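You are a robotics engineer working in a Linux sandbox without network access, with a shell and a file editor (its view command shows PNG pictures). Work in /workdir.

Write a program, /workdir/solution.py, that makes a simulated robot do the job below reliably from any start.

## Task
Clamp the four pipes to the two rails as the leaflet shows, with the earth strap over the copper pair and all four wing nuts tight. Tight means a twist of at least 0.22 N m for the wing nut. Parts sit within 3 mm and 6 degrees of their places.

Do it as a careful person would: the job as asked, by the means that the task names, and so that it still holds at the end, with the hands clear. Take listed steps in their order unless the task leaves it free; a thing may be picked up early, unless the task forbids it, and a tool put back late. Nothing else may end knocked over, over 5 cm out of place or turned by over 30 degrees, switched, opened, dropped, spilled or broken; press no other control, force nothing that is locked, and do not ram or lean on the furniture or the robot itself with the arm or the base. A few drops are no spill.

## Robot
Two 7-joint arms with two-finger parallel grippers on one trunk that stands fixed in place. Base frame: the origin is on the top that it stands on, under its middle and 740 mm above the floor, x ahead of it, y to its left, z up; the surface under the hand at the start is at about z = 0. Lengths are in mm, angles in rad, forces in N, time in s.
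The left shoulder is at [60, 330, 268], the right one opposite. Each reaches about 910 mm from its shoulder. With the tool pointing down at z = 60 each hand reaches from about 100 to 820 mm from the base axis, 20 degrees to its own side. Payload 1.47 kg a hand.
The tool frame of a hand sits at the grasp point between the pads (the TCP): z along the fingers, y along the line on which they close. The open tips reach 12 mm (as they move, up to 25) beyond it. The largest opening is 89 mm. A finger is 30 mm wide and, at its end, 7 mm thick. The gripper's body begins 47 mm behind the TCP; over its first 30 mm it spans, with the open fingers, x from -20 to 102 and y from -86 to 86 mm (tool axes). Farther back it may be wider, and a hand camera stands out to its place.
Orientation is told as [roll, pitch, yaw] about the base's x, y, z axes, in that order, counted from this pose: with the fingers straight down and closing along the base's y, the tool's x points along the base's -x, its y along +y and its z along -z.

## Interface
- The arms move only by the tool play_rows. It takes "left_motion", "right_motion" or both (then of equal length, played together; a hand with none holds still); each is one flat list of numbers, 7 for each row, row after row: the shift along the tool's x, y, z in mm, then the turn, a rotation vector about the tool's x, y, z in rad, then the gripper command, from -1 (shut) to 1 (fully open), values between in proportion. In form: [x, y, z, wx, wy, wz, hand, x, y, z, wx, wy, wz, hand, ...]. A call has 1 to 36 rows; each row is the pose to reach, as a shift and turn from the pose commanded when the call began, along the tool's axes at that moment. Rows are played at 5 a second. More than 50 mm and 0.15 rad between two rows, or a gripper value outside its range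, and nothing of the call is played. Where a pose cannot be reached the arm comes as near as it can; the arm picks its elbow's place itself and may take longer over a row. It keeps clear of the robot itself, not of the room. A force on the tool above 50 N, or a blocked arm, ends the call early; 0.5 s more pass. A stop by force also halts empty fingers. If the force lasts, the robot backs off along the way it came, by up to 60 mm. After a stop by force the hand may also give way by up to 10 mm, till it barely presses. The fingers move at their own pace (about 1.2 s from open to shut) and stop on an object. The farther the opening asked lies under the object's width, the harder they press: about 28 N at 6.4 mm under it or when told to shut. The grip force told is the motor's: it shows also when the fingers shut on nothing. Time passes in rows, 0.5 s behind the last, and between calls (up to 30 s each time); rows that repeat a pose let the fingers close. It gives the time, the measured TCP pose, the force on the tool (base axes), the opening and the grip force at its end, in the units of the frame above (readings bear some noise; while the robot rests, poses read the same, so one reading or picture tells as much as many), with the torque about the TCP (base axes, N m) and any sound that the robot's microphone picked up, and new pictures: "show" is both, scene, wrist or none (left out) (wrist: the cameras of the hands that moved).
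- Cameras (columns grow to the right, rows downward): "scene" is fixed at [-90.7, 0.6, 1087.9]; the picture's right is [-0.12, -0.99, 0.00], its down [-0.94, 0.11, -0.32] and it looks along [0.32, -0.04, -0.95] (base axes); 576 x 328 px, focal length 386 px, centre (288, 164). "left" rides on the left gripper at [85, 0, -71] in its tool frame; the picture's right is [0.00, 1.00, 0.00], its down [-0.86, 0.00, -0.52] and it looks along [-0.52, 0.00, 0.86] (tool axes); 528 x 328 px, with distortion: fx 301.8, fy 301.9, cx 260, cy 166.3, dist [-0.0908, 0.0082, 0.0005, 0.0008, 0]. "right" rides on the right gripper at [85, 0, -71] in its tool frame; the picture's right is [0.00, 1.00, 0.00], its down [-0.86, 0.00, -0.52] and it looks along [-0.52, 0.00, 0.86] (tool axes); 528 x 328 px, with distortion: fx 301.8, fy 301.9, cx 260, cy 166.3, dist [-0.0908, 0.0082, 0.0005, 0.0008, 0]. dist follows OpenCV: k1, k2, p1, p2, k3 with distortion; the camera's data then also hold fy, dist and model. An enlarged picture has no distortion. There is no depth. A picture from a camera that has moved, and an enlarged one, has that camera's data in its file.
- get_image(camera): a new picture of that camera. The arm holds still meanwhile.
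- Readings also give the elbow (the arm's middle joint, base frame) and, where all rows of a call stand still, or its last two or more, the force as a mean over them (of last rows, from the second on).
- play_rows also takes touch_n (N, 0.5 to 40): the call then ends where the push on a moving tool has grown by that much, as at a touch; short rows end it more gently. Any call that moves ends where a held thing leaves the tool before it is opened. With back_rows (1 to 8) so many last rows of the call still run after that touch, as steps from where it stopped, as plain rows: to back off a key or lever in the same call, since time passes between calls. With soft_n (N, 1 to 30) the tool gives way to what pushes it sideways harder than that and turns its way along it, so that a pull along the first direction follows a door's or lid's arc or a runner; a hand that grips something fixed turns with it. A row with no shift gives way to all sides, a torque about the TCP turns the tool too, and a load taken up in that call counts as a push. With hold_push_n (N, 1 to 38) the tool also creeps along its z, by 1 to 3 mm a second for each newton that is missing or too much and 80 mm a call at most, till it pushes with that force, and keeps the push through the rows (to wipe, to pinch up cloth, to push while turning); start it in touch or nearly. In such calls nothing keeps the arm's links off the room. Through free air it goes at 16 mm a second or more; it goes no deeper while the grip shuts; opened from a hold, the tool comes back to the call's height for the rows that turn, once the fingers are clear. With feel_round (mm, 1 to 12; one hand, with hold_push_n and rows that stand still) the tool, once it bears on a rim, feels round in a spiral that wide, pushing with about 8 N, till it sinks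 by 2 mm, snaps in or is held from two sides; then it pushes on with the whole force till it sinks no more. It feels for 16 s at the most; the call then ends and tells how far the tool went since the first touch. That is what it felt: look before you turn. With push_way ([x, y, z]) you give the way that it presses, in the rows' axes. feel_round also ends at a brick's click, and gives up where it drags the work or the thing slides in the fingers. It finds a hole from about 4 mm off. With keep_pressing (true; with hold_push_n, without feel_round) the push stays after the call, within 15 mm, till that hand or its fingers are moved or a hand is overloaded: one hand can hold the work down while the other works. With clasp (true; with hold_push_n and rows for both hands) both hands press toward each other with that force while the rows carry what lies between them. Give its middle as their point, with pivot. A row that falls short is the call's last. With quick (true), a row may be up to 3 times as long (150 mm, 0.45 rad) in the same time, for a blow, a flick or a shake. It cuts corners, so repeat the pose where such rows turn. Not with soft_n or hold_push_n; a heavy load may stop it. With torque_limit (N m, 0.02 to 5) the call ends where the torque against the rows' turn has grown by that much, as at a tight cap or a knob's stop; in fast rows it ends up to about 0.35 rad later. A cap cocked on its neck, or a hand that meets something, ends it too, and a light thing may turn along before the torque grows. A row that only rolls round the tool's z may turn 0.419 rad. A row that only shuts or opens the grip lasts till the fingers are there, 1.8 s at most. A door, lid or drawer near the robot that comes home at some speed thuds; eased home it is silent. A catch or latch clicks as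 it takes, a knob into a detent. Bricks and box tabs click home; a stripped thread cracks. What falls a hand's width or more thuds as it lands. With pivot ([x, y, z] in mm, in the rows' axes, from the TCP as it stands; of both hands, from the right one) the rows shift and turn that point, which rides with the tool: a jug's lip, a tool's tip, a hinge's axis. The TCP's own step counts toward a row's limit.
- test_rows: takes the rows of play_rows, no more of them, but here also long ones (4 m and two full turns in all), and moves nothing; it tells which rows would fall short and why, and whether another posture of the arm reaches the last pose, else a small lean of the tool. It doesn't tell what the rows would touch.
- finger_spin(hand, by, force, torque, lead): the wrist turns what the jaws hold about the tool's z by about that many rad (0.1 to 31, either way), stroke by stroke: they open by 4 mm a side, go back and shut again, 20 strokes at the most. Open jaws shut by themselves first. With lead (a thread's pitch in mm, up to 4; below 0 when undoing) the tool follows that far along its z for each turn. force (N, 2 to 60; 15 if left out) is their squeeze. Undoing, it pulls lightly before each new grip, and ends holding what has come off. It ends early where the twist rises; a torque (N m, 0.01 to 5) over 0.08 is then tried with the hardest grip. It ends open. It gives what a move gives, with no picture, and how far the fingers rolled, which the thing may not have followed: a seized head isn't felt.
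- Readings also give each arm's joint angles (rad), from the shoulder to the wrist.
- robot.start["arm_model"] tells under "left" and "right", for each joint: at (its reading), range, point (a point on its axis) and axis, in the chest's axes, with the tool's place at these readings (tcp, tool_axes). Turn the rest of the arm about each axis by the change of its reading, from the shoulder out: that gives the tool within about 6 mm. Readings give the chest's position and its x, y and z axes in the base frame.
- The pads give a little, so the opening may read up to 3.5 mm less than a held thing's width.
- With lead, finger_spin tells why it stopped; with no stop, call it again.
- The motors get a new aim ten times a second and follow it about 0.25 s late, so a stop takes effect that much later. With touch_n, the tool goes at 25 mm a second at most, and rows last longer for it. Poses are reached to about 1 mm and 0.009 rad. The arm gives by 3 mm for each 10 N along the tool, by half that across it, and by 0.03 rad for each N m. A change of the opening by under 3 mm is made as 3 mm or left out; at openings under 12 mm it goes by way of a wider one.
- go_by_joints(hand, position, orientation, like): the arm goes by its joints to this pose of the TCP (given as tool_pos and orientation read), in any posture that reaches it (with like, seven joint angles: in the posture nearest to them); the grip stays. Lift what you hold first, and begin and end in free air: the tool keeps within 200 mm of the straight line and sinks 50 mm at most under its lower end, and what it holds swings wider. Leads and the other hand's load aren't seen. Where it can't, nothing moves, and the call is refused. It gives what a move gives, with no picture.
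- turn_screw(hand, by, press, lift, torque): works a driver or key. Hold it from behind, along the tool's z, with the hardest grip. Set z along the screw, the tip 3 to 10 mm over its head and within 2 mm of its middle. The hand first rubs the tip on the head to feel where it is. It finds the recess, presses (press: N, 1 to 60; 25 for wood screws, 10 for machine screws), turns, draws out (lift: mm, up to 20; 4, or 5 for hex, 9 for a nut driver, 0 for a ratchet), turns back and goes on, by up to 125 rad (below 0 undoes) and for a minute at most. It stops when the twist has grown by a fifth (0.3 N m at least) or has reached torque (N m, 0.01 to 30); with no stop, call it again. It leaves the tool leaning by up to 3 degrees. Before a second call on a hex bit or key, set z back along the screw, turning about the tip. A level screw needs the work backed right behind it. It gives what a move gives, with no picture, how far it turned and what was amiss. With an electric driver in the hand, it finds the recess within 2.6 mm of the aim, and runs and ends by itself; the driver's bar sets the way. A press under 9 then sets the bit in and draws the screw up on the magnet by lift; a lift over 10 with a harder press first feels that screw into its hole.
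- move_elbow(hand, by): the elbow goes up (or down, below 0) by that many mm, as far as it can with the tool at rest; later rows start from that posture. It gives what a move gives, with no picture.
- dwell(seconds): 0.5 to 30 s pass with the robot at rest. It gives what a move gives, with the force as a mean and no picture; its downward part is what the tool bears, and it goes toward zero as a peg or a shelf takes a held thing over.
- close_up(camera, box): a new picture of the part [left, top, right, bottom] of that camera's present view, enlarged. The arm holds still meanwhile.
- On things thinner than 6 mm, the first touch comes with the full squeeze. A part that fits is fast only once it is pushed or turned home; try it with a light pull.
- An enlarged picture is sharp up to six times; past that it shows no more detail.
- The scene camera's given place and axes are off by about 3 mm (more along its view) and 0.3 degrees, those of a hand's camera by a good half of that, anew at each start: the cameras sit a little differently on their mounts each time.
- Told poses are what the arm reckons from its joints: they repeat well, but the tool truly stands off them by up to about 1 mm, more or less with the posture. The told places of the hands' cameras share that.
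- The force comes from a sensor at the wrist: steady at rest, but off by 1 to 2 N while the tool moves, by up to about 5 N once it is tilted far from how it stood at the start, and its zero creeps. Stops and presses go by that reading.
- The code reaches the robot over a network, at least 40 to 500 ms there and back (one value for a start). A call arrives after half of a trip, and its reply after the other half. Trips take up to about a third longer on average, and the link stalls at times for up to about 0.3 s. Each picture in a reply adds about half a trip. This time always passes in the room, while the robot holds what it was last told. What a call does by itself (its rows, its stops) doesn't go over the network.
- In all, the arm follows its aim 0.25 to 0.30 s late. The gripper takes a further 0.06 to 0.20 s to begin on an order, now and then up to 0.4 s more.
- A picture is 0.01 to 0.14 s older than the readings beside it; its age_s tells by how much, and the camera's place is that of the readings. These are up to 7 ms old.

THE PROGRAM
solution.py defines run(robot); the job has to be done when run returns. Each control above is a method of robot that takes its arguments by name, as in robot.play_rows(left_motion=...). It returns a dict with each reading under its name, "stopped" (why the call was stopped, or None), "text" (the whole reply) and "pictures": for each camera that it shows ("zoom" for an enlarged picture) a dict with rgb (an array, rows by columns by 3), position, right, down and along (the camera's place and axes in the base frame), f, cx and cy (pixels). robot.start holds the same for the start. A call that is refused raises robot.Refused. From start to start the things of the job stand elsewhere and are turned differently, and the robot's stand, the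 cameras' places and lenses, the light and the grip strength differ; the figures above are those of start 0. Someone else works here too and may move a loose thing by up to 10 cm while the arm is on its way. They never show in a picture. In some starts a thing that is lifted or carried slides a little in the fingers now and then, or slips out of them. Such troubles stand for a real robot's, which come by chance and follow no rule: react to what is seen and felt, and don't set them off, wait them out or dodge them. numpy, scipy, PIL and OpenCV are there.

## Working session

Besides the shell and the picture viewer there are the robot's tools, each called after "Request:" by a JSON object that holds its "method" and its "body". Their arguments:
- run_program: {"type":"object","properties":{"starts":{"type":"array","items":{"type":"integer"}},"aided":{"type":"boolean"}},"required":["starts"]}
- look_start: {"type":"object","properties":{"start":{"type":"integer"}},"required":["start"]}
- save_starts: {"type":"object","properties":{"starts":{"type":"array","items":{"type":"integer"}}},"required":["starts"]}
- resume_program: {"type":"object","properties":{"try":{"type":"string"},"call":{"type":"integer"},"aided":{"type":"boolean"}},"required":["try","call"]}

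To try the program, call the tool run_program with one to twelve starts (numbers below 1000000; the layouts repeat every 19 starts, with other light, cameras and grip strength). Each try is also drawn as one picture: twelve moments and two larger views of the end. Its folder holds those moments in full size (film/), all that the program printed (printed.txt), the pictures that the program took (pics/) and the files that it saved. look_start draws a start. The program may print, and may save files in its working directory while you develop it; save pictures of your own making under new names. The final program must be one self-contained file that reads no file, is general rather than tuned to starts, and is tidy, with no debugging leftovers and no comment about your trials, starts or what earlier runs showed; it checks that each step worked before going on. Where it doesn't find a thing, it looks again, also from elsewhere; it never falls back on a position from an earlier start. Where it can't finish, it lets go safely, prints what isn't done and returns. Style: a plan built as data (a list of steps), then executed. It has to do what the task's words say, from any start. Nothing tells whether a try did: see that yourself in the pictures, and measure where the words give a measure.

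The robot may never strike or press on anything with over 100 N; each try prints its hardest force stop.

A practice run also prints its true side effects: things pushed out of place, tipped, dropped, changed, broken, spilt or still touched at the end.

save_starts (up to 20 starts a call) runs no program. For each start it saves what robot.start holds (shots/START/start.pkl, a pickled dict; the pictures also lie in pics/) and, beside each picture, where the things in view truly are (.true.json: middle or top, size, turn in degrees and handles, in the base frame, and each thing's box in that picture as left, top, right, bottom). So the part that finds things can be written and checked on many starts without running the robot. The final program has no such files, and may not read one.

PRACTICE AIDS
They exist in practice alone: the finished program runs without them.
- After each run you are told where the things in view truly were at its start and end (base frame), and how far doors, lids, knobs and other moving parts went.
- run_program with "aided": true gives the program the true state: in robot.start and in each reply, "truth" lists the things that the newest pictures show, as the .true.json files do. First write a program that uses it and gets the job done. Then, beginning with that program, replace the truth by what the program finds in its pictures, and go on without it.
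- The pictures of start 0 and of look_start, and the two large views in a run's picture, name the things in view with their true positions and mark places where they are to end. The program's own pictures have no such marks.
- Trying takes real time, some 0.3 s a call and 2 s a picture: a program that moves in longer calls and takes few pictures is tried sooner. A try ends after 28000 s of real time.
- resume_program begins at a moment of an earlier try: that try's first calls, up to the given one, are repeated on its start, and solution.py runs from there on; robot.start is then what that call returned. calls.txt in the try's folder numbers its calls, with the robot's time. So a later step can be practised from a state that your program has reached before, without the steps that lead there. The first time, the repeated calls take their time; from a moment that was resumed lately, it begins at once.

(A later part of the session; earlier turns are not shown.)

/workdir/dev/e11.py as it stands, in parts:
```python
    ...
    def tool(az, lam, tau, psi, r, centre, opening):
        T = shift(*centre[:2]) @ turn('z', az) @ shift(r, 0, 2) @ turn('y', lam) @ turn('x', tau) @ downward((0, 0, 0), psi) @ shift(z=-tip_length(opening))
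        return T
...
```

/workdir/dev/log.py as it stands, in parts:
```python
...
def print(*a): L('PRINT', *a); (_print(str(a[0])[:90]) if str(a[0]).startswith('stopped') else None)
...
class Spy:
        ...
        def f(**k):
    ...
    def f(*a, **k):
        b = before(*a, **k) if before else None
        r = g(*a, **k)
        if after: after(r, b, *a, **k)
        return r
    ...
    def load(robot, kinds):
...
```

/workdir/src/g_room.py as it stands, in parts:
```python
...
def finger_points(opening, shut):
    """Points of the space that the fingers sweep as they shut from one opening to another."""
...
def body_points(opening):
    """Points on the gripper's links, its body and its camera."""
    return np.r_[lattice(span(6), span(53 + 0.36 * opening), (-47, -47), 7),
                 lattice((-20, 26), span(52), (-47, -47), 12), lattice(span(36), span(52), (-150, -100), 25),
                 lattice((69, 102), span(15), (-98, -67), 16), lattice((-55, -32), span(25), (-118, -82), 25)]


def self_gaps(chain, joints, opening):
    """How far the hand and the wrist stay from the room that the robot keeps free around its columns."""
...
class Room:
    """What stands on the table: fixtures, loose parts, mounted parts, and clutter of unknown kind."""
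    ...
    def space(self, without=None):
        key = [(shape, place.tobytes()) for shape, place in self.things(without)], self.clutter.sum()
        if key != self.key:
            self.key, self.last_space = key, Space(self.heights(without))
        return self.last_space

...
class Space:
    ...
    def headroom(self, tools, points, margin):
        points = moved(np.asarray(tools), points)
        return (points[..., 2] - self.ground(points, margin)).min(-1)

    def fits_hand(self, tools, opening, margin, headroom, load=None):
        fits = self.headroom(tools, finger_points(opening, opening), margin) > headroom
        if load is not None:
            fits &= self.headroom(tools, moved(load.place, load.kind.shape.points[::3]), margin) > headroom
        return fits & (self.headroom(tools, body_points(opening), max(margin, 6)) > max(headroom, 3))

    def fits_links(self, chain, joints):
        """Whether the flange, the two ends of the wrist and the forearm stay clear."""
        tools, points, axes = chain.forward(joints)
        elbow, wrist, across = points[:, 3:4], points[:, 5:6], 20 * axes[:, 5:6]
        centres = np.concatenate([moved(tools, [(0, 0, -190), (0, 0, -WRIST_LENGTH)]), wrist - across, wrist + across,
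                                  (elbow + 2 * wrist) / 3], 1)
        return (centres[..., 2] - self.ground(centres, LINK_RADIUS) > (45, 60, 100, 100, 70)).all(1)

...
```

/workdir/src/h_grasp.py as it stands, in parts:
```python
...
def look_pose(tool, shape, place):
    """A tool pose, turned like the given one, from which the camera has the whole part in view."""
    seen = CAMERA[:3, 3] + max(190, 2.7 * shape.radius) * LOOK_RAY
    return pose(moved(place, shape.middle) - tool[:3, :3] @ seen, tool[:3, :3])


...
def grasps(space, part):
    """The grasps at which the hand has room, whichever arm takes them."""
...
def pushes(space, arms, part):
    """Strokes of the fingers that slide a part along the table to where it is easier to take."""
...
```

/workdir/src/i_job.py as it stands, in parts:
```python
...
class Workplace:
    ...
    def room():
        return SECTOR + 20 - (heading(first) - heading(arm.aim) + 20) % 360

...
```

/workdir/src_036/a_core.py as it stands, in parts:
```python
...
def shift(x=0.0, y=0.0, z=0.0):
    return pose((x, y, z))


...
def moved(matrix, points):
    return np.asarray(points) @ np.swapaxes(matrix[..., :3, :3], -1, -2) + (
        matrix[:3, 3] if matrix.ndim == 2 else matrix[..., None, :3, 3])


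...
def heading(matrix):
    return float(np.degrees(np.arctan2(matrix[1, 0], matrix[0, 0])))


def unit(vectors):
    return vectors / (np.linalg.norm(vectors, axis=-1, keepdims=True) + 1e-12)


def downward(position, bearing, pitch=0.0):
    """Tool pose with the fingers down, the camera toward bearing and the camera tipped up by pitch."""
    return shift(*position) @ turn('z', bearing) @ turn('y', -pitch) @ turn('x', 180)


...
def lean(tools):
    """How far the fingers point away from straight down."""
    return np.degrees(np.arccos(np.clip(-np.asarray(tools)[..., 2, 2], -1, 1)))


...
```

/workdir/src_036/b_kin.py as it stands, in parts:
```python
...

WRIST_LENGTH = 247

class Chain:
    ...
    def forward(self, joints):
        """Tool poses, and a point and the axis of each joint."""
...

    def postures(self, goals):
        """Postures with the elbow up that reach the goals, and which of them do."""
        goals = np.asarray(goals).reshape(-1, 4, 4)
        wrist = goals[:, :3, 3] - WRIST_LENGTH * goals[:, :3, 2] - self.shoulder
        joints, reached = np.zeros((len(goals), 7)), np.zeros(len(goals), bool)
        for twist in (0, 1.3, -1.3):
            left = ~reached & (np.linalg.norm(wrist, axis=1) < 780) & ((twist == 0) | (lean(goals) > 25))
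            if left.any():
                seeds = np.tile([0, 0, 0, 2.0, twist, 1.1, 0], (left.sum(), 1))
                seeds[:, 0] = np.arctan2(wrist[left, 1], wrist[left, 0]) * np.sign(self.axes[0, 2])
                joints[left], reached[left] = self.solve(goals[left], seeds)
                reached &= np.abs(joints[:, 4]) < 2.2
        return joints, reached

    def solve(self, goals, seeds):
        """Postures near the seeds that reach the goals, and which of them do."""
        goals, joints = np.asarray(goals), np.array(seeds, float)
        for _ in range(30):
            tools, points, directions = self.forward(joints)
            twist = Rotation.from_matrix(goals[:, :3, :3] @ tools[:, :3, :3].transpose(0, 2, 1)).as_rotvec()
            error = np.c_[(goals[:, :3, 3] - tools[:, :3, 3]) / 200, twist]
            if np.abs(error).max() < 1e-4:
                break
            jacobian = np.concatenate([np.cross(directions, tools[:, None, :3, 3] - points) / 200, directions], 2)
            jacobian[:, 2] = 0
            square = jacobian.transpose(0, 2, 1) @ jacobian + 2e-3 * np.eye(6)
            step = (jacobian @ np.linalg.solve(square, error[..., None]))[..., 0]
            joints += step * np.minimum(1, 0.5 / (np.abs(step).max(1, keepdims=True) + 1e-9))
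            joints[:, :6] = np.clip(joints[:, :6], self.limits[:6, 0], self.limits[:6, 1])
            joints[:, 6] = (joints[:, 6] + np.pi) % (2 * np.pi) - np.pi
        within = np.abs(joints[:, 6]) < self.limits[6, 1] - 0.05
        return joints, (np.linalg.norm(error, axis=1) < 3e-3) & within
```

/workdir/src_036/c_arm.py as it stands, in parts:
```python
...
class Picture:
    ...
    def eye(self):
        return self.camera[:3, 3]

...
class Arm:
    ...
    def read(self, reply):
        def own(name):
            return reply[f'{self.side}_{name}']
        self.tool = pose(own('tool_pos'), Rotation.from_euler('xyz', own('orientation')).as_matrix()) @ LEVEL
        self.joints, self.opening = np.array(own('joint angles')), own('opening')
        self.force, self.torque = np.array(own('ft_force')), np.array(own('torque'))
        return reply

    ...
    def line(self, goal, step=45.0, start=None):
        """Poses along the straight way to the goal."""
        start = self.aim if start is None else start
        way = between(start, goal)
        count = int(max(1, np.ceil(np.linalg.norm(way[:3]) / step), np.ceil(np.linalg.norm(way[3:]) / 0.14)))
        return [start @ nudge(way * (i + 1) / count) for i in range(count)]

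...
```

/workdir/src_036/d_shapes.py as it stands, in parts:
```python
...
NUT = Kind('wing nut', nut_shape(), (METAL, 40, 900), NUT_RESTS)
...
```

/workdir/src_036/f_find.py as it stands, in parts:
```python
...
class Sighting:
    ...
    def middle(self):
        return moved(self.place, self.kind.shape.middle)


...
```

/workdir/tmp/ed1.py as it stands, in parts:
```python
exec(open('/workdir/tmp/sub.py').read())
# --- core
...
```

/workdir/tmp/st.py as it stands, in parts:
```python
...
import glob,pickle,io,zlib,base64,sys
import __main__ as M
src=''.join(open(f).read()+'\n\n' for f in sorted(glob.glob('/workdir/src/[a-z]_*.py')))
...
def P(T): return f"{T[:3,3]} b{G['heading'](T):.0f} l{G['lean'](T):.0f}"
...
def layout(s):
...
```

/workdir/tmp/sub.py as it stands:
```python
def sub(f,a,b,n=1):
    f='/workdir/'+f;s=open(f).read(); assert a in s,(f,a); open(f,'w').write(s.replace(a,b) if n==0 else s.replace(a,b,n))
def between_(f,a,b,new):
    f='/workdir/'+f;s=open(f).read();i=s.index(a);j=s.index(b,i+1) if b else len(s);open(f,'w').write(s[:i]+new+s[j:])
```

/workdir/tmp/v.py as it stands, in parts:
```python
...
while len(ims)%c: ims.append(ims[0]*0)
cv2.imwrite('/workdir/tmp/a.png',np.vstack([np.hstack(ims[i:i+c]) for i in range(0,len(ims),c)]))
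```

```bash
cd /workdir && for d in runs/03[0-6]_*; do grep -A5 "PICK wing nut .* w \(21\|31.7\)" $d/log.txt | grep -E "PICK|PRINT|load" | cut -c1-150; done | head -40; echo; for d in runs/03[3-6]_*; do grep -B3 -A8 "slipped out" $d/log.txt | grep -E "slipped|SEARCH|found" | cut -c1-150; done | head -70
```

```text
[514|469] PICK wing nut left w 21 [ 210.3 -285.6   29.5] b56 l20 cost 16.5 relay
[524|476] PRINT wing nut on the near small top: the fingers shut on 16 mm instead of 21 mm
[540|485] PICK wing nut right w 31.7 [ 187.3 -456.8   29.1] b-113 l20 cost 17.2 relay
[549|492]   load [-1.3  0.5  0.9 -0.3  0.  -0.4] borne 0.81 w32.0 true [ 0.2  0.1 -0. ] y-154.0 t99
[803|633] PICK wing nut left w 21 [ 208.9 -288.3   28.1] b36 l10 cost 17.6 relay
[814|639] PRINT wing nut on the far small top: the wing nut slipped out of the fingers
[1255|789] PICK wing nut right w 21 [ 480.2 -282.9   25.7] b24 l0 cost 14.0 relay
[1265|796]   load [ 0.6 -0.4  0.4 -0.1  0.1  0. ] borne 0.79 w20.9 true [-0.6 -0.7 -0.9] y-156.0 t95
[1296|836] PICK wing nut right w 31.7 [ 220.1 -519.7   28.4] b16 l0 cost 15.9 relay
[912|582] PICK wing nut right w 31.7 [290.4 -47.7  30.5] b73 l10 cost 16.7 relay
[925|589] PRINT wing nut on the far small top: the fingers shut on 10 mm instead of 32 mm
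[934|596] PICK wing nut right w 39 [  36.1 -464.1   29.3] b-127 l30 cost 16.1 relay
[1496|856] PICK wing nut right w 31.7 [300.7 -35.9  31.3] b113 l0 cost 16.3 relay
[1507|863]   load [-0.6  0.3  0.3  0.2 -0.   0.4] borne 0.49 w30.7 true [-0.5 -0.1  0.8] y74.0 t96
[321|281] PICK wing nut left w 31.7 [ 453.9 -152.5   27.6] b-163 l10 cost 40.0 relay
[327|286]   load [ 0.4 -0.9  0.2  0.7  0.6  1. ] borne 0.88 w31.3 true [ 0.7  1.4 -0.6] y-22.0 t100
[337|294] PRINT done: room beside the plate

[294|258] PRINT small top on the near rail: the small top slipped out of the fingers
[294|258] SEARCH small top [ 455.1 -612.1   75.8]
[295|260] found [([572.0, -765.0, 10.0], np.float64(0.9), 1.0), ([429.0, -622.0, 11.0], np.float64(0.93), 1.0), ([559.0, -502.0, 10.0], np.float64(0.4
[478|417] PRINT wing nut on the near small top: the wing nut slipped out of the fingers
[478|417] SEARCH wing nut [ 157.3 -426.6   61.5]
[479|419] found [([207.0, -295.0, 7.0], np.float64(0.88), -0.2), ([231.0, -392.0, 7.0], np.float64(0.96), -0.2), ([191.0, -453.0, 7.0], np.float64(0.8
[582|520] PRINT wing nut on the near small top: the wing nut slipped out of the fingers
[582|520] SEARCH wing nut [ 284.5 -770.5  326.4]
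[587|524] found [([204.0, -294.0, 6.0], np.float64(0.79), -0.2), ([231.0, -392.0, 7.0], np.float64(0.96), -0.2), ([554.0, -575.0, 7.0], np.float64(0.3
[814|639] PRINT wing nut on the far small top: the wing nut slipped out of the fingers
[814|639] SEARCH wing nut [ 215.4 -282.5   74.1]
[825|643] found [([231.0, -392.0, 7.0], np.float64(0.96), -0.2), ([554.0, -575.0, 7.0], np.float64(0.34), -0.2), ([214.0, -1020.0, 7.0], np.float64(0.
[1305|842] PRINT wing nut on the far large top: the wing nut slipped out of the fingers
[1305|842] SEARCH wing nut [ 220.8 -519.8   75.5]
[1306|844] found [([28.0, 32.0, 7.0], np.float64(0.47), -0.2), ([340.0, 221.0, 7.0], np.float64(0.38), -0.2), ([27.0, -32.0, 7.0], np.float64(0.5), -0
[1306|844] SEARCH wing nut [ 338.9 -411.7    0. ]
[260|181] PRINT large saddle on the far rail: the large saddle slipped out of the fingers
[260|181] SEARCH large saddle [ 253.  -358.7   77.1]
[278|189] found [ 215. -367.] q0.82 u-0.0
[975|858] PRINT wing nut on the near small top: the wing nut slipped out of the fingers
[975|858] SEARCH wing nut [ 474.1 -375.7   71.7]
[976|860] found [197. -38.] q0.83 u-0.2; [ 429. -165.] q0.63 u-0.2; [520.  10.] q0.90 u-0.2; [ 111. -178.] q1.00 u-0.2; [ 483. -351.] q0.79 u-0.2
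[1004|875] PRINT wing nut on the near small top: the wing nut slipped out of the fingers
[1004|875] SEARCH wing nut [285.6   8.7  91.5]
[1006|877] found [ 429. -165.] q0.63 u-0.2; [520.  10.] q0.90 u-0.2; [ 111. -178.] q1.00 u-0.2; [ 483. -351.] q0.79 u-0.2; [288.   5.] q0.95 u-0.2
[1031|889] SEARCH wing nut [ 469.4 -380.8    6.4]
[1032|891] found [ 429. -165.] q0.63 u-0.2; [520.  10.] q0.90 u-0.2; [ 111. -178.] q1.00 u-0.2; [288.   5.] q0.95 u-0.2; [ 467. -389.] q0.95 u-0.2
[1401|1085] PRINT wing nut on the far small top: the wing nut slipped out of the fingers
[1401|1085] SEARCH wing nut [ 421.3 -125.8  151.7]
[1402|1087] found [ 429. -165.] q0.63 u-0.2; [ 111. -178.] q1.00 u-0.2; [288.   5.] q0.95 u-0.2; [ 462. -129.] q0.82 u-0.2
[2660|3394] PRINT wing nut on the near large top: the wing nut slipped out of the fingers
[2660|3394] SEARCH wing nut [ 277.4 -265.8  151.7]
[2669|3400] found [ 429. -165.] q0.63 u-0.2; [288.   5.] q0.95 u-0.2; [ -41. -326.] q0.72 u-0.2; [ 219. -292.] q0.86 u-0.2
[471|342] PRINT small top on the near rail: the small top slipped out of the fingers
[471|342] SEARCH small top [ 318.3 -685.    66.5]
[472|344] found [ 465. -743.] q0.76 u1.0; [ 323. -683.] q0.78 u1.0
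[1177|886] PRINT wing nut on the near large top: the wing nut slipped out of the fingers
[1177|886] SEARCH wing nut [ 427.8 -230.9  150.3]
[1179|888] found [ 150. -176.] q0.80 u-0.2; [ 430. -150.] q0.91 u-0.2
[1205|900] SEARCH wing nut [ 149.3 -206.8    6.1]
```

```bash
cd /workdir && cat > tmp/top.py <<'E'
from st import *
import sys
def top(place,cx,cy,half=260,k=1.5):
    h=place.room.space().layers[0]
    im=np.dstack([np.interp(h,(0,0.1,30,100,300),c) for c in ((40,200,60,60,255),(60,200,200,60,255),(40,200,255,255,255))]).astype(np.uint8)
    M=np.array([[0,-2*k,0],[-2*k,0,0]],float)
    # px = k*(cy+half - y), py = k*(cx+half-x); y=col*2+C1 ; x=row*2+C0
    M=np.array([[-2*k,0,k*(cy+half-Room.CORNER[1])],[0,-2*k,k*(cx+half-Room.CORNER[0])]],float)
    out=cv2.warpAffine(im,M,(int(2*half*k),)*2,flags=cv2.INTER_NEAREST)
    for p in place.room.loose:
        if p.kind is NUT:
            for a in ([(-19,0,18),(19,0,18)],[(0,0,0),(0,0,18)]):
                q=moved(p.place,a); cv2.line(out,*[(int(k*(cy+half-y)),int(k*(cx+half-x))) for x,y,_ in q],(0,0,255),1)
    return out
if __name__=='__main__':
    ims=[]
    for s in map(int,sys.argv[1:]):
        place,plan=layout(s); c=place.room.fixtures[-1][1][:2,3]; im=top(place,c[0]-60,c[1],k=1.1); cv2.putText(im,str(s),(5,25),0,.8,(255,0,255),2); ims.append(im)
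    cv2.imwrite('/workdir/tmp/a.png',np.hstack(ims))
E
cd tmp && python3 top.py 15 6 16
```

```text
(no output)
```

View /workdir/tmp/a.png

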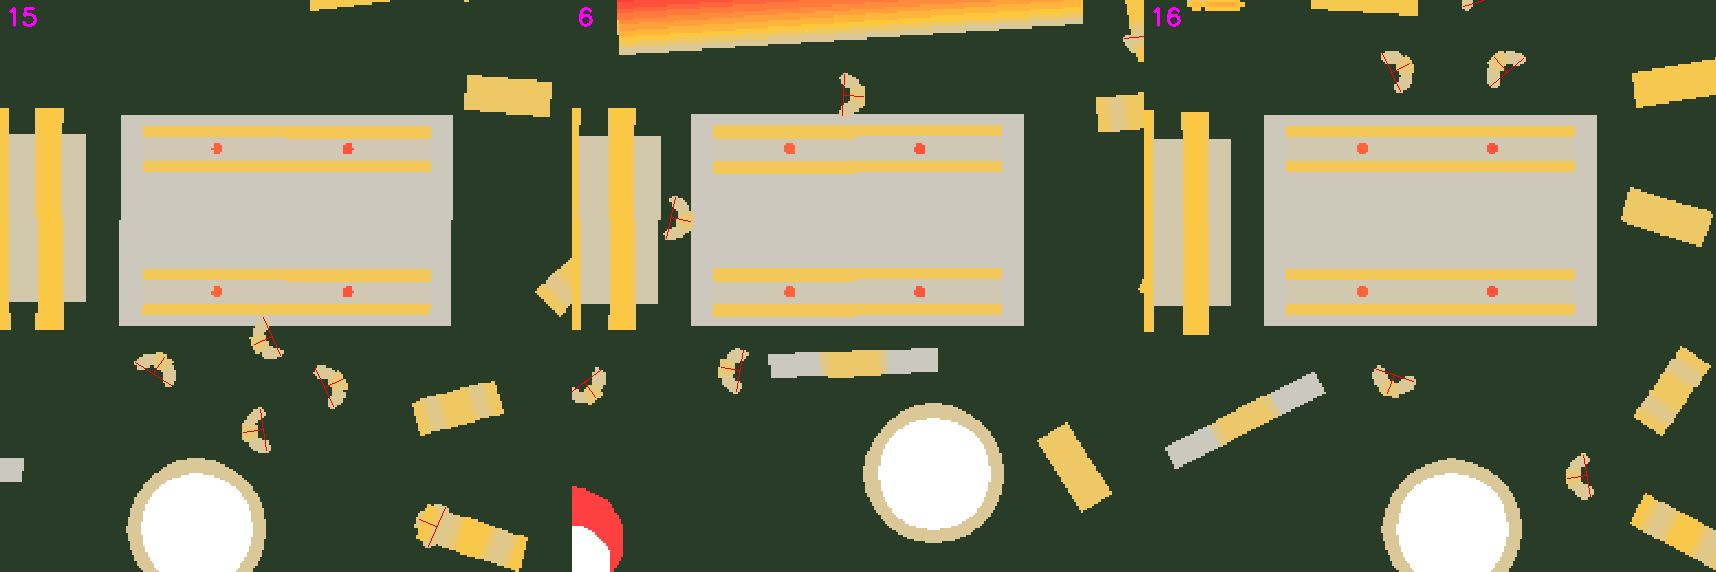

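```bash
cd /workdir/tmp && cat > t_why.py <<'E'
from st import *
import sys,collections
def why(place,part,opts):
    space=place.room.space(without=part)
    for arm in place.arms:
        c=collections.Counter(); ok=[]
        for o in opts:
            op=o.grip.opening; T=o.tool[None]
            def test(T,m=0,h=0.5):
                if not space.headroom(T,finger_points(op,op),m)[0]>h: return 'finger'
                if not space.fits_hand(T,op,m,h)[0]: return 'body'
                q,r=arm.chain.postures(T)
                if not r[0]: return 'ik'
                if not space.fits_links(arm.chain,q)[0]: return 'links'
                if self_gaps(arm.chain,q,op)[0]<-3: return 'self'
            r=test(T) or next(('back' for b in (12,30,55) if not space.fits_hand(T@shift(z=-b),op,0,0.5)[0]),None)
            if not r:
                r=test(look_pose(o.tool,part.kind.shape,part.place)[None],6,8); r=r and 'look '+r
            if not r and o.held is None:
                r=test((shift(*o.push)@o.tool)[None]); r=r and 'end '+r
            c[o.grip.width,r]+=1
            if not r: ok.append(o)
        print(arm.side,dict(c))
        for o in sorted(ok,key=lambda o:o.cost)[:3]: print('    ',o.grip.width,P(o.tool),round(o.cost,1),np.round(o.push))
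if __name__=='__main__':
  for s,xy in ((15,(231,-392)),(6,(404,-255))):
    place,plan=layout(s); part=min(place.room.loose,key=lambda p:np.linalg.norm(p.middle[:2]-xy))
    space=place.room.space(without=part)
    print(s,part.middle,heading(part.place)); why(place,part,grasps(space,part)); why(place,part,pushes(space,place.arms,part))
E
python3 t_why.py
```

```text
15 [ 231.4 -392.     6.8] 24.65385566951029
left {(21, 'ik'): 20, (31.7, 'ik'): 14, (31.7, 'links'): 6, (31.7, 'body'): 18}
right {(21, 'ik'): 18, (21, 'links'): 2, (31.7, 'ik'): 18, (31.7, 'body'): 18, (31.7, 'links'): 2}
left {(0, 'ik'): 8, (15, 'ik'): 8, (0, 'self'): 4, (15, 'links'): 1}
right {(0, 'ik'): 9, (0, 'links'): 2, (0, 'end body'): 1, (15, 'ik'): 4, (15, 'end links'): 1, (15, 'links'): 1, (15, 'look finger'): 2, (15, 'end body'): 1}
6 [ 403.7 -255.     6.8] 177.18086474427918
left {(21, None): 17, (21, 'body'): 31, (31.7, 'body'): 9, (31.7, None): 5, (31.7, 'back'): 1, (31.7, 'ik'): 5}
     21 [ 408.7 -255.3   25.7] b177 l0 13.3 [0 0 0]
     21 [ 403.7 -255.    28.1] b177 l0 13.5 [0 0 0]
     21 [ 406.6 -255.2   28.1] b177 l10 13.8 [0 0 0]
right {(21, None): 17, (21, 'body'): 31, (31.7, 'body'): 9, (31.7, None): 10, (31.7, 'back'): 1}
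     21 [ 408.7 -255.3   25.7] b177 l0 13.3 [0 0 0]
     21 [ 403.7 -255.    28.1] b177 l0 13.5 [0 0 0]
     21 [ 406.6 -255.2   28.1] b177 l10 13.8 [0 0 0]
left {(0, None): 4, (0, 'look ik'): 1, (0, 'end ik'): 1, (0, 'back'): 1, (15, 'ik'): 2, (15, 'look ik'): 3, (15, None): 3, (15, 'back'): 1, (0, 'ik'): 4, (15, 'end body'): 2, (15, 'look body'): 1}
     0 [ 402.2 -285.8   28.1] b177 l0 21.2 [  8. 155.   0.]
     0 [ 405.3 -222.2   29.1] b177 l15 22.9 [  -7. -145.    0.]
     15 [ 402.1 -287.3   28.8] b87 l0 23.4 [ 2. 45.  0.]
right {(0, None): 4, (0, 'end ik'): 4, (0, 'back'): 2, (15, 'end body'): 4, (15, None): 4, (15, 'look links'): 1, (15, 'back'): 1, (0, 'ik'): 1, (15, 'look ik'): 1, (15, 'look body'): 1}
     0 [ 402.2 -285.8   28.1] b177 l0 21.2 [  8. 155.   0.]
     0 [ 405.3 -222.2   29.1] b177 l15 22.9 [  -7. -145.    0.]
     15 [ 402.1 -287.3   28.8] b87 l0 23.4 [ 2. 45.  0.]
```

```bash
cd /workdir/tmp && cat > a.py <<'E'
from st import *
np.set_printoptions(precision=2)
place,plan=layout(15); part=min(place.room.loose,key=lambda p:np.linalg.norm(p.middle[:2]-(231,-392)))
space=place.room.space(without=part); arm=place.arms[1]
print(arm.chain.limits.T)
for o in grasps(space,part):
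    if abs(o.tool[2,1])>0.05: continue
    q,r=arm.chain.postures(o.tool)
    out=-o.tool[:2,2]@unit(part.middle[:2]-arm.chain.shoulder[:2])
    print(o.grip.width,P(o.tool),f'out {np.degrees(np.arcsin(out)):.0f}',r[0],q[0],f'body {space.headroom(o.tool,body_points(o.grip.opening),6):.0f}',space.fits_links(arm.chain,q)[0],round(self_gaps(arm.chain,q,o.grip.opening)[0]))
E
python3 a.py | head -50
```

```text
[[-3.05 -2.02 -3.05 -0.05 -3.05 -1.66 -3.05]
 [ 3.05  2.06  3.05  3.16  3.05  3.11  3.05]]
21 [ 231.38 -392.03   28.51] b25 l0 out -0 False [-0.35 -0.66  0.    3.16  0.    0.54 -0.78] body 52 False -16
21 [ 226.83 -394.11   28.51] b25 l0 out -0 False [-0.37 -0.7   0.    3.16  0.    0.57 -0.8 ] body 15 False -16
21 [ 224.24 -395.3    28.05] b25 l10 out -7 False [-0.57 -2.02  0.    3.16  0.14  1.61 -0.99] body 28 False -16
21 [ 221.73 -396.46   29.53] b25 l20 out -14 False [-0.88 -2.02  0.    3.16  0.33  1.73 -1.24] body 44 False -16
21 [ 219.36 -397.54   30.15] b25 l30 out -21 False [-1.3  -2.02  0.    3.16  0.55  1.92 -1.54] body 44 False -16
21 [ 216.27 -398.96   29.39] b25 l45 out -30 False [-1.61 -2.02  0.    3.16  0.85  2.07 -1.69] body 32 False -16
21 [ 231.38 -392.03   28.51] b-155 l0 out 0 False [-0.35 -0.66  0.    3.16  0.    0.54  2.36] body 30 False -16
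21 [ 226.83 -394.11   28.51] b-155 l0 out 0 False [-0.37 -0.7   0.    3.16  0.    0.57  2.35] body 30 False -16
21 [ 224.24 -395.3    28.05] b-155 l10 out -7 False [-0.59 -2.02  0.    3.16  0.15  1.62  2.13] body 54 False -16
21 [ 221.73 -396.46   29.53] b-155 l20 out -14 False [-0.9  -2.02  0.    3.16  0.34  1.74  1.89] body 48 False -16
21 [ 219.36 -397.54   30.15] b-155 l30 out -21 False [-1.3  -2.02  0.    3.16  0.55  1.92  1.59] body 37 False -16
21 [ 216.27 -398.96   29.39] b-155 l45 out -30 False [-1.3  -0.59  0.    3.16  1.07  0.92  0.51] body 5 False -16
31.7 [ 228.65 -393.99   28.1 ] b163 l0 out 0 False [-0.36 -0.68  0.    3.16  0.    0.55  3.08] body 48 False -16
31.7 [ 225.99 -393.17   27.64] b163 l10 out -10 False [-0.38 -2.02  0.    3.16  0.02  1.64  3.06] body 54 False -52
31.7 [ 223.41 -392.37   29.15] b163 l20 out -20 False [-0.43 -2.02  0.    3.16  0.05  1.8   3.03] body -273 False -76
31.7 [ 220.99 -391.63   29.79] b163 l30 out -30 False [-0.28 -0.62  0.    3.16 -3.05 -0.02  0.19] body -293 False -16
31.7 [ 217.82 -390.65   30.95] b163 l45 out -45 False [-3.05 -2.02  0.    3.16  0.11  3.11  0.19] body -324 False -18
31.7 [ 221.96 -391.92   28.1 ] b163 l0 out 0 False [-0.36 -0.77  0.    3.16  0.    0.62  3.08] body 48 False -16
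31.7 [ 224.62 -392.74   27.64] b163 l10 out 10 False [-0.36 -0.45  0.    3.12 -0.02  0.64  3.1 ] body 44 False -8
31.7 [ 219.3  -391.1    27.64] b163 l10 out -10 False [-0.39 -2.02  0.    3.16  0.02  1.68  3.05] body -239 False -59
31.7 [ 227.19 -393.54   29.15] b163 l20 out 20 False [-0.35 -0.25  0.    2.96 -0.02  0.78  3.11] body -14 True 24
31.7 [ 216.72 -390.31   29.15] b163 l20 out -20 False [-0.45 -2.02  0.    3.16  0.05  1.85  3.02] body -273 False -85
31.7 [ 229.61 -394.28   29.79] b163 l30 out 30 False [-0.34 -0.07  0.    2.8  -0.03  0.94  3.12] body -14 True 55
31.7 [ 232.78 -395.26   31.66] b163 l45 out 45 False [-0.33  0.18  0.    2.57 -0.03  1.18  3.13] body -19 True 72
31.7 [ 228.65 -393.99   28.1 ] b-17 l0 out -0 False [-0.36 -0.68  0.    3.16  0.    0.55 -0.06] body -5 False -16
31.7 [ 225.99 -393.17   27.64] b-17 l10 out -10 False [-0.38 -2.02  0.    3.16  0.01  1.64 -0.08] body 55 False -16
31.7 [ 223.41 -392.37   29.15] b-17 l20 out -20 False [-0.44 -2.02  0.    3.16  0.05  1.8  -0.12] body 55 False -16
31.7 [ 220.99 -391.63   29.79] b-17 l30 out -30 False [-0.66 -2.02  0.    3.16  0.19  2.   -0.23] body 57 False -47
31.7 [ 217.82 -390.65   30.95] b-17 l45 out -45 False [-3.05 -2.02  0.    3.16  0.11  3.11 -2.95] body -255 False -16
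31.7 [ 221.96 -391.92   28.1 ] b-17 l0 out -0 False [-0.37 -0.78  0.    3.16  0.    0.62 -0.07] body 48 False -16
31.7 [ 219.3  -391.1    27.64] b-17 l10 out -10 False [-0.39 -2.02  0.    3.16  0.02  1.68 -0.09] body 55 False -16
31.7 [ 224.62 -392.74   27.64] b-17 l10 out 10 True [-0.36 -0.45  0.    3.12 -0.02  0.64 -0.04] body -11 False -8
31.7 [ 216.72 -390.31   29.15] b-17 l20 out -20 False [-0.45 -2.02  0.    3.16  0.05  1.85 -0.13] body 57 False -19
31.7 [ 227.19 -393.54   29.15] b-17 l20 out 20 True [-0.35 -0.26  0.    2.96 -0.02  0.78 -0.03] body -16 True 24
31.7 [ 229.61 -394.28   29.79] b-17 l30 out 30 True [-0.34 -0.08  0.    2.8  -0.03  0.94 -0.02] body -17 True 55
31.7 [ 232.78 -395.26   31.66] b-17 l45 out 45 True [-0.33  0.18  0.    2.57 -0.03  1.18 -0.01] body -19 True 72
```

```bash
cd /workdir/tmp && cat > a.py <<'E'
from st import *
np.set_printoptions(precision=2)
rows=pickle.load(open('self.pkl','rb'))
for r in sorted([r for r in rows if r['tag'][0]=='own' and r['tag'][1]<=10 and r['tag'][2]==0],key=lambda r:(r['tag'][1],r['tag'][3])):
    print([int(x) for x in r['tag'][1:]],round(r['op']),r['r'],r['why'][-40:],r['ok'],r['q'],r['T'][:3,3],round(r['ang'],3))
place,plan=layout(15); c=place.arms[1].chain
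print(c.points-c.shoulder, c.axes, c.tool[:3,3]-c.shoulder, c.at)
for r in range(170,260,10):
    q,ok=c.postures(downward((60+r*.7071,-330-r*.7071,27),-45)); print(r,q[0],ok[0])
E
python3 a.py | head -80; cat t_self.py | head -40
```

```text
[0, 0, -150] 0 207.0 the arm would meet the robot's body False [-0.79 -0.44  0.    3.16  0.    0.42  2.62] [ 206.47 -476.37   26.23] 0.0
[0, 0, -150] 48 207.0 the arm would meet the robot's body False [-0.79 -0.43  0.    3.16  0.    0.41  2.62] [ 206.47 -476.37   24.86] 0.0
[0, 0, -120] 0 187.0 oint 4 at its end (1 is at the shoulder) False [-0.79 -0.59  0.    3.16  0.    0.49  2.09] [ 192.33 -462.23   26.23] 0.0
[0, 0, -30] 0 187.0 the arm would meet the robot's body False [-0.79 -0.59  0.    3.16  0.    0.49  0.52] [ 192.33 -462.23   26.23] 0.0
[0, 0, -30] 0 187.0 the arm would meet the robot's body False [-0.79 -0.59  0.    3.16  0.    0.49  0.52] [ 192.33 -462.23   26.23] 0.0
[0, 0, -30] 0 187.0 the arm would meet the robot's body False [-0.79 -0.59  0.    3.16  0.    0.49  0.52] [ 192.33 -462.23   26.23] 0.0
[0, 0, 0] 0 187.0 the arm would meet the robot's body False [-0.79 -0.59  0.    3.16  0.    0.49 -0.  ] [ 192.33 -462.23   26.23] 0.0
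[0, 0, 0] 0 187.0 the arm would meet the robot's body False [-0.79 -0.59  0.    3.16  0.    0.49 -0.  ] [ 192.33 -462.23   26.23] 0.0
[0, 0, 30] 48 184.0 the arm would meet the robot's body False [-0.79 -0.61  0.    3.16  0.    0.5  -0.52] [ 190.21 -460.11   24.86] 0.0
[0, 0, 60] 0 196.0 the arm would meet the robot's body False [-0.79 -0.52  0.    3.16  0.    0.45 -1.05] [ 198.69 -468.59   26.23] 0.0
[0, 0, 60] 0 196.0 the arm would meet the robot's body False [-0.79 -0.52  0.    3.16  0.    0.45 -1.05] [ 198.69 -468.59   26.23] 0.0
[0, 0, 120] 0 196.0 the arm would meet the robot's body False [-0.79 -0.51  0.    3.16  0.    0.45 -2.09] [ 198.69 -468.59   26.23] 0.0
[0, 0, 120] 0 196.0 the arm would meet the robot's body False [-0.79 -0.51  0.    3.16  0.    0.45 -2.09] [ 198.69 -468.59   26.23] 0.0
[0, 0, 120] 48 196.0 the arm would meet the robot's body False [-0.79 -0.5   0.    3.16  0.    0.44 -2.09] [ 198.69 -468.59   24.86] 0.0
[0, 0, 120] 48 196.0 the arm would meet the robot's body False [-0.79 -0.5   0.    3.16  0.    0.44 -2.09] [ 198.69 -468.59   24.86] 0.0
[0, 0, 120] 48 196.0 the arm would meet the robot's body False [-0.79 -0.5   0.    3.16  0.    0.44 -2.09] [ 198.69 -468.59   24.86] 0.0
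[0, 0, 150] 0 196.0 the arm would meet the robot's body False [-0.79 -0.51  0.    3.16  0.    0.45 -2.62] [ 198.69 -468.59   26.23] 0.0
[0, 0, 150] 48 196.0 the arm would meet the robot's body False [-0.79 -0.5   0.    3.16  0.    0.44 -2.62] [ 198.69 -468.59   24.86] 0.0
[10, 0, -150] 0 158.0 the arm would meet the robot's body False [-0.79 -0.51  0.    3.16  0.    0.66  2.62] [ 174.8  -444.7    25.86] 0.0
[10, 0, -150] 48 158.0 the arm would meet the robot's body False [-0.79 -0.51  0.    3.16  0.    0.65  2.62] [ 174.63 -444.53   24.51] 0.0
[10, 0, -120] 0 139.0 oint 4 at its end (1 is at the shoulder) False [-0.79 -0.66  0.    3.16  0.    0.74  2.09] [ 161.36 -431.26   25.86] 0.0
[10, 0, -120] 48 139.0 oint 4 at its end (1 is at the shoulder) False [-0.79 -0.65  0.    3.16  0.    0.73  2.09] [ 161.19 -431.09   24.51] 0.0
[10, 0, -120] 48 139.0 oint 4 at its end (1 is at the shoulder) False [-0.79 -0.65  0.    3.16  0.    0.73  2.09] [ 161.19 -431.09   24.51] 0.0
[10, 0, -120] 48 139.0 oint 4 at its end (1 is at the shoulder) False [-0.79 -0.65  0.    3.16  0.    0.73  2.09] [ 161.19 -431.09   24.51] 0.0
[10, 0, -120] 48 139.0 oint 4 at its end (1 is at the shoulder) False [-0.79 -0.65  0.    3.16  0.    0.73  2.09] [ 161.19 -431.09   24.51] 0.0
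[10, 0, -90] 0 139.0 the arm would meet the robot's body False [-0.79 -0.66  0.    3.16  0.    0.74  1.57] [ 161.36 -431.26   25.86] 0.0
[10, 0, -90] 0 139.0 the arm would meet the robot's body False [-0.79 -0.66  0.    3.16  0.    0.74  1.57] [ 161.36 -431.26   25.86] 0.0
[10, 0, -60] 0 139.0 the arm would meet the robot's body False [-0.79 -0.66  0.    3.16 -0.    0.74  1.05] [ 161.36 -431.26   25.86] 0.0
[10, 0, -60] 48 139.0 the arm would meet the robot's body False [-0.79 -0.65  0.    3.16 -0.    0.73  1.05] [ 161.19 -431.09   24.51] 0.0
[10, 0, -30] 0 139.0 the arm would meet the robot's body False [-0.79 -0.66  0.    3.16 -0.    0.74  0.52] [ 161.36 -431.26   25.86] 0.0
[10, 0, 0] 0 139.0 the arm would meet the robot's body False [-0.79 -0.66  0.    3.16 -0.    0.74 -0.  ] [ 161.36 -431.26   25.86] 0.0
[10, 0, 0] 48 139.0 the arm would meet the robot's body False [-0.79 -0.65  0.    3.16 -0.    0.73 -0.  ] [ 161.19 -431.09   24.51] 0.0
[10, 0, 0] 48 139.0 the arm would meet the robot's body False [-0.79 -0.65  0.    3.16 -0.    0.73 -0.  ] [ 161.19 -431.09   24.51] 0.0
[10, 0, 30] 0 139.0 the arm would meet the robot's body False [-0.79 -0.66  0.    3.16 -0.    0.74 -0.52] [ 161.36 -431.26   25.86] 0.0
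[10, 0, 30] 48 139.0 the arm would meet the robot's body False [-0.79 -0.65  0.    3.16 -0.    0.73 -0.52] [ 161.19 -431.09   24.51] 0.0
[10, 0, 30] 48 139.0 the arm would meet the robot's body False [-0.79 -0.65  0.    3.16 -0.    0.73 -0.52] [ 161.19 -431.09   24.51] 0.0
[10, 0, 60] 0 139.0 the arm would meet the robot's body False [-0.79 -0.66  0.    3.16 -0.    0.74 -1.05] [ 161.36 -431.26   25.86] 0.0
[10, 0, 60] 0 139.0 the arm would meet the robot's body False [-0.79 -0.66  0.    3.16 -0.    0.74 -1.05] [ 161.36 -431.26   25.86] 0.0
[10, 0, 60] 48 139.0 the arm would meet the robot's body False [-0.79 -0.65  0.    3.16 -0.    0.73 -1.05] [ 161.19 -431.09   24.51] 0.0
[10, 0, 90] 0 139.0 oint 4 at its end (1 is at the shoulder) False [-0.79 -0.66  0.    3.16 -0.    0.74 -1.57] [ 161.36 -431.26   25.86] 0.0
[10, 0, 90] 48 158.0 oint 4 at its end (1 is at the shoulder) False [-0.79 -0.51  0.    3.16 -0.    0.65 -1.57] [ 174.63 -444.53   24.51] 0.0
[10, 0, 120] 0 139.0 oint 4 at its end (1 is at the shoulder) False [-0.79 -0.66  0.    3.16 -0.    0.74 -2.09] [ 161.36 -431.26   25.86] 0.0
[10, 0, 150] 0 139.0 oint 4 at its end (1 is at the shoulder) False [-0.79 -0.66  0.    3.16 -0.    0.74 -2.62] [ 161.36 -431.26   25.86] 0.0
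[10, 0, 150] 0 139.0 oint 4 at its end (1 is at the shoulder) False [-0.79 -0.66  0.    3.16 -0.    0.74 -2.62] [ 161.36 -431.26   25.86] 0.0
[10, 0, 150] 0 139.0 oint 4 at its end (1 is at the shoulder) False [-0.79 -0.66  0.    3.16 -0.    0.74 -2.62] [ 161.36 -431.26   25.86] 0.0
[[   0.      0.      0.  ]
 [   0.      0.      0.  ]
 [ -14.13   76.69  282.5 ]
 [ -12.21   26.1   296.3 ]
 [   3.93 -324.6   303.3 ]
 [   3.93 -324.6   303.3 ]
 [   8.06 -400.5   206.3 ]] [[ 0.    0.    1.  ]
 [ 0.98  0.18  0.  ]
 [-0.05  0.26  0.96]
 [ 1.    0.05  0.04]
 [ 0.05 -0.98 -0.2 ]
 [ 1.    0.05 -0.  ]
 [-0.   -0.   -1.  ]] [   7.96 -400.6    56.5 ] [-1.39 -0.27 -0.14  2.04 -0.04  1.37  1.63]
170 [-0.79 -0.83  0.    3.16  0.    0.65 -0.  ] False
180 [-0.79 -0.67  0.    3.16  0.    0.54 -0.  ] False
190 [-0.79 -0.57  0.    3.16  0.    0.48 -0.  ] False
200 [-0.79 -0.49  0.    3.16  0.    0.44 -0.  ] False
210 [-0.79 -0.43  0.    3.16  0.    0.41 -0.  ] True
220 [-0.79 -0.38  0.    3.12  0.    0.4  -0.  ] True
230 [-0.79 -0.33  0.    3.09  0.    0.39 -0.  ] True
240 [-0.79 -0.29  0.    3.06  0.    0.38 -0.  ] True
250 [-0.79 -0.25  0.    3.02  0.    0.37 -0.  ] True
from st import *
import re,pickle
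out=pickle.load(open('/workdir/runs/037_start0/probe.pkl','rb'))
rows=[]
from collections import Counter
C=Counter()
for o in out:
    m=re.search(r'row (\d)[^(]*\(row (\d): ([^;]*); short by ([\d.]+) mm and ([\d.]+) rad',o['text'])
    C[(o['tag'][0],m and m.group(2),m and m.group(3)[:50])]+=1
    if m and m.group(2)=='2':
        rows.append((o['tag'],o['opening'],30+float(m.group(4)),float(m.group(5)),m.group(3)))
for k,v in C.items(): print(k,v)
own=[r for r in rows if r[0][0]=='own']
for op in (0,48):
  print('opening',op)
  for lam in (0,10,20,30,40,50,60):
    print(lam, ' '.join(f"t{r[0][2]}p{r[0][3]}:{r[2]:.0f}" for r in sorted(own,key=lambda r:(abs(r[0][2]),abs(r[0][3]))) if r[0][1]==lam and abs(r[1]-op)<9))
```

```bash
cd /workdir && python3 - <<'E'
exec(open('/workdir/tmp/sub.py').read())
between_('src/b_kin.py','    def postures(self, goals):','            tools, points, directions = self.forward(joints)','''    def postures(self, goals, swing=0):
        """Postures that reach the goals, and which of them do.

        The elbow is up, unless swing (1 or -1) takes it to one side so that the arm need not fold so far.
        """
        goals = np.asarray(goals).reshape(-1, 4, 4)
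        wrist = goals[:, :3, 3] - WRIST_LENGTH * goals[:, :3, 2] - self.shoulder
        joints, reached = np.zeros((len(goals), 7)), np.zeros(len(goals), bool)
        bearings = np.arctan2(wrist[:, 1], wrist[:, 0]) * np.sign(self.axes[0, 2])
        if swing:
            seeds = np.array([-0.6 * swing, 0.2, 0, FOLD, -0.9 * swing, 0.6, 0]) + np.outer(bearings, np.eye(7)[0])
            return self.solve(goals, seeds, held=3)
        for twist in (0, 1.3, -1.3):
            left = ~reached & (np.linalg.norm(wrist, axis=1) < 780) & ((twist == 0) | (lean(goals) > 25))
            if left.any():
                seeds = np.array([0, 0, 0, 2.0, twist, 1.1, 0]) + np.outer(bearings[left], np.eye(7)[0])
                joints[left], reached[left] = self.solve(goals[left], seeds)
                reached &= np.abs(joints[:, 4]) < 2.2
        return joints, reached

    def solve(self, goals, seeds, held=2):
        """Postures near the seeds that reach the goals while one joint is held, and which of them do."""
        goals, joints = np.asarray(goals), np.array(seeds, float)
        for _ in range(30):
''')
sub('src/b_kin.py','jacobian[:, 2] = 0','jacobian[:, held] = 0')
sub('src/b_kin.py','WRIST_LENGTH = 247','WRIST_LENGTH, FOLD = 247, 2.95')
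E
cd tmp && cat > a.py <<'E'
from st import *
np.set_printoptions(precision=2)
place,plan=layout(15)
for arm in place.arms:
  c=arm.chain; sg=np.sign(c.shoulder[1])
  for sw in (1,-1):
    for r in range(260,99,-30):
        q,ok=c.postures(downward((60+r,330*sg,27),0),sw); f=c.forward(q); print(arm.side,sw,r,q[0],ok[0],'elbow',(f[1][0,3]-c.shoulder).round(),'J6',(f[1][0,5]-c.shoulder).round())
E
python3 a.py
```

```text
left 1 260 [-0.85 -0.34  1.05  2.95  0.7   0.47 -0.48] True elbow [-14. -86. 285.] J6 [193. -35.   6.]
left 1 230 [-1.11 -1.64  1.55  2.95  1.56  1.65 -0.92] False elbow [ -82. -286.  -19.] J6 [186. -60.   6.]
left 1 200 [-2.02  1.92  1.57  2.95 -1.57  1.96  0.94] False elbow [ -74.  270. -101.] J6 [186.  61.  10.]
left 1 170 [-0.59  2.06  2.49  2.95 -0.64  3.11  2.56] False elbow [ 249.  129. -101.] J6 [105. -71. 150.]
left 1 140 [-0.13  2.06  2.76  2.95 -0.14  3.08 -3.  ] False elbow [282.  18. -95.] J6 [ 68. -65. 172.]
left 1 110 [ 0.09  2.06  2.6   2.95  0.17  3.02 -2.34] False elbow [276. -52. -98.] J6 [  44. -105.  160.]
left -1 260 [ 0.85 -0.34 -1.05  2.95 -0.7   0.47  0.48] True elbow [-14.  85. 285.] J6 [193.  35.   6.]
left -1 230 [ 1.11 -1.64 -1.55  2.95 -1.56  1.64  0.92] False elbow [-82. 285. -19.] J6 [186.  61.   6.]
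left -1 200 [ 2.03  1.92 -1.57  2.95  1.57  1.96 -0.94] False elbow [ -73. -270. -101.] J6 [186. -61.  10.]
left -1 170 [ 0.6   2.06 -2.49  2.95  0.66  3.11 -2.53] False elbow [ 248. -131. -101.] J6 [105.  70. 149.]
left -1 140 [ 0.13  2.06 -2.76  2.95  0.14  3.08  3.  ] False elbow [282. -17. -95.] J6 [ 68.  64. 172.]
left -1 110 [-0.09  2.06 -2.59  2.95 -0.17  3.02  2.34] False elbow [276.  53. -98.] J6 [ 43. 105. 159.]
right 1 260 [-0.86 -0.35  1.05  2.95  0.71  0.47 -0.48] True elbow [-15.  87. 284.] J6 [193.  35.   6.]
right 1 230 [-1.11 -1.65  1.55  2.95  1.56  1.65 -0.92] False elbow [-82. 285. -22.] J6 [186.  60.   6.]
right 1 200 [-2.03  1.92  1.57  2.95 -1.57  1.96  0.94] False elbow [ -74. -270. -101.] J6 [186. -61.  10.]
right 1 170 [-0.58  2.06  2.49  2.95 -0.62  3.11  2.59] False elbow [ 251. -125. -101.] J6 [104.  72. 150.]
right 1 140 [-0.13  2.06  2.76  2.95 -0.14  3.08 -3.  ] False elbow [282. -17. -95.] J6 [ 68.  65. 172.]
right 1 110 [ 0.1   2.06  2.61  2.95  0.17  3.02 -2.36] False elbow [276.  53. -98.] J6 [ 44. 102. 161.]
right -1 260 [ 0.86 -0.35 -1.05  2.95 -0.71  0.47  0.48] True elbow [-15. -87. 284.] J6 [193. -35.   6.]
right -1 230 [ 1.11 -1.65 -1.55  2.95 -1.56  1.65  0.92] False elbow [ -82. -285.  -22.] J6 [186. -61.   6.]
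right -1 200 [ 2.02  1.92 -1.57  2.95  1.57  1.97 -0.94] False elbow [ -73.  270. -102.] J6 [186.  61.  10.]
right -1 170 [ 0.56  2.06 -2.5   2.95  0.6   3.11 -2.63] False elbow [ 253.  121. -101.] J6 [102. -73. 150.]
right -1 140 [ 0.13  2.06 -2.75  2.95  0.14  3.08  3.  ] False elbow [282.  17. -95.] J6 [ 68. -65. 172.]
right -1 110 [-0.1   2.06 -2.62  2.95 -0.17  3.02  2.37] False elbow [276. -53. -97.] J6 [  44. -101.  162.]
```

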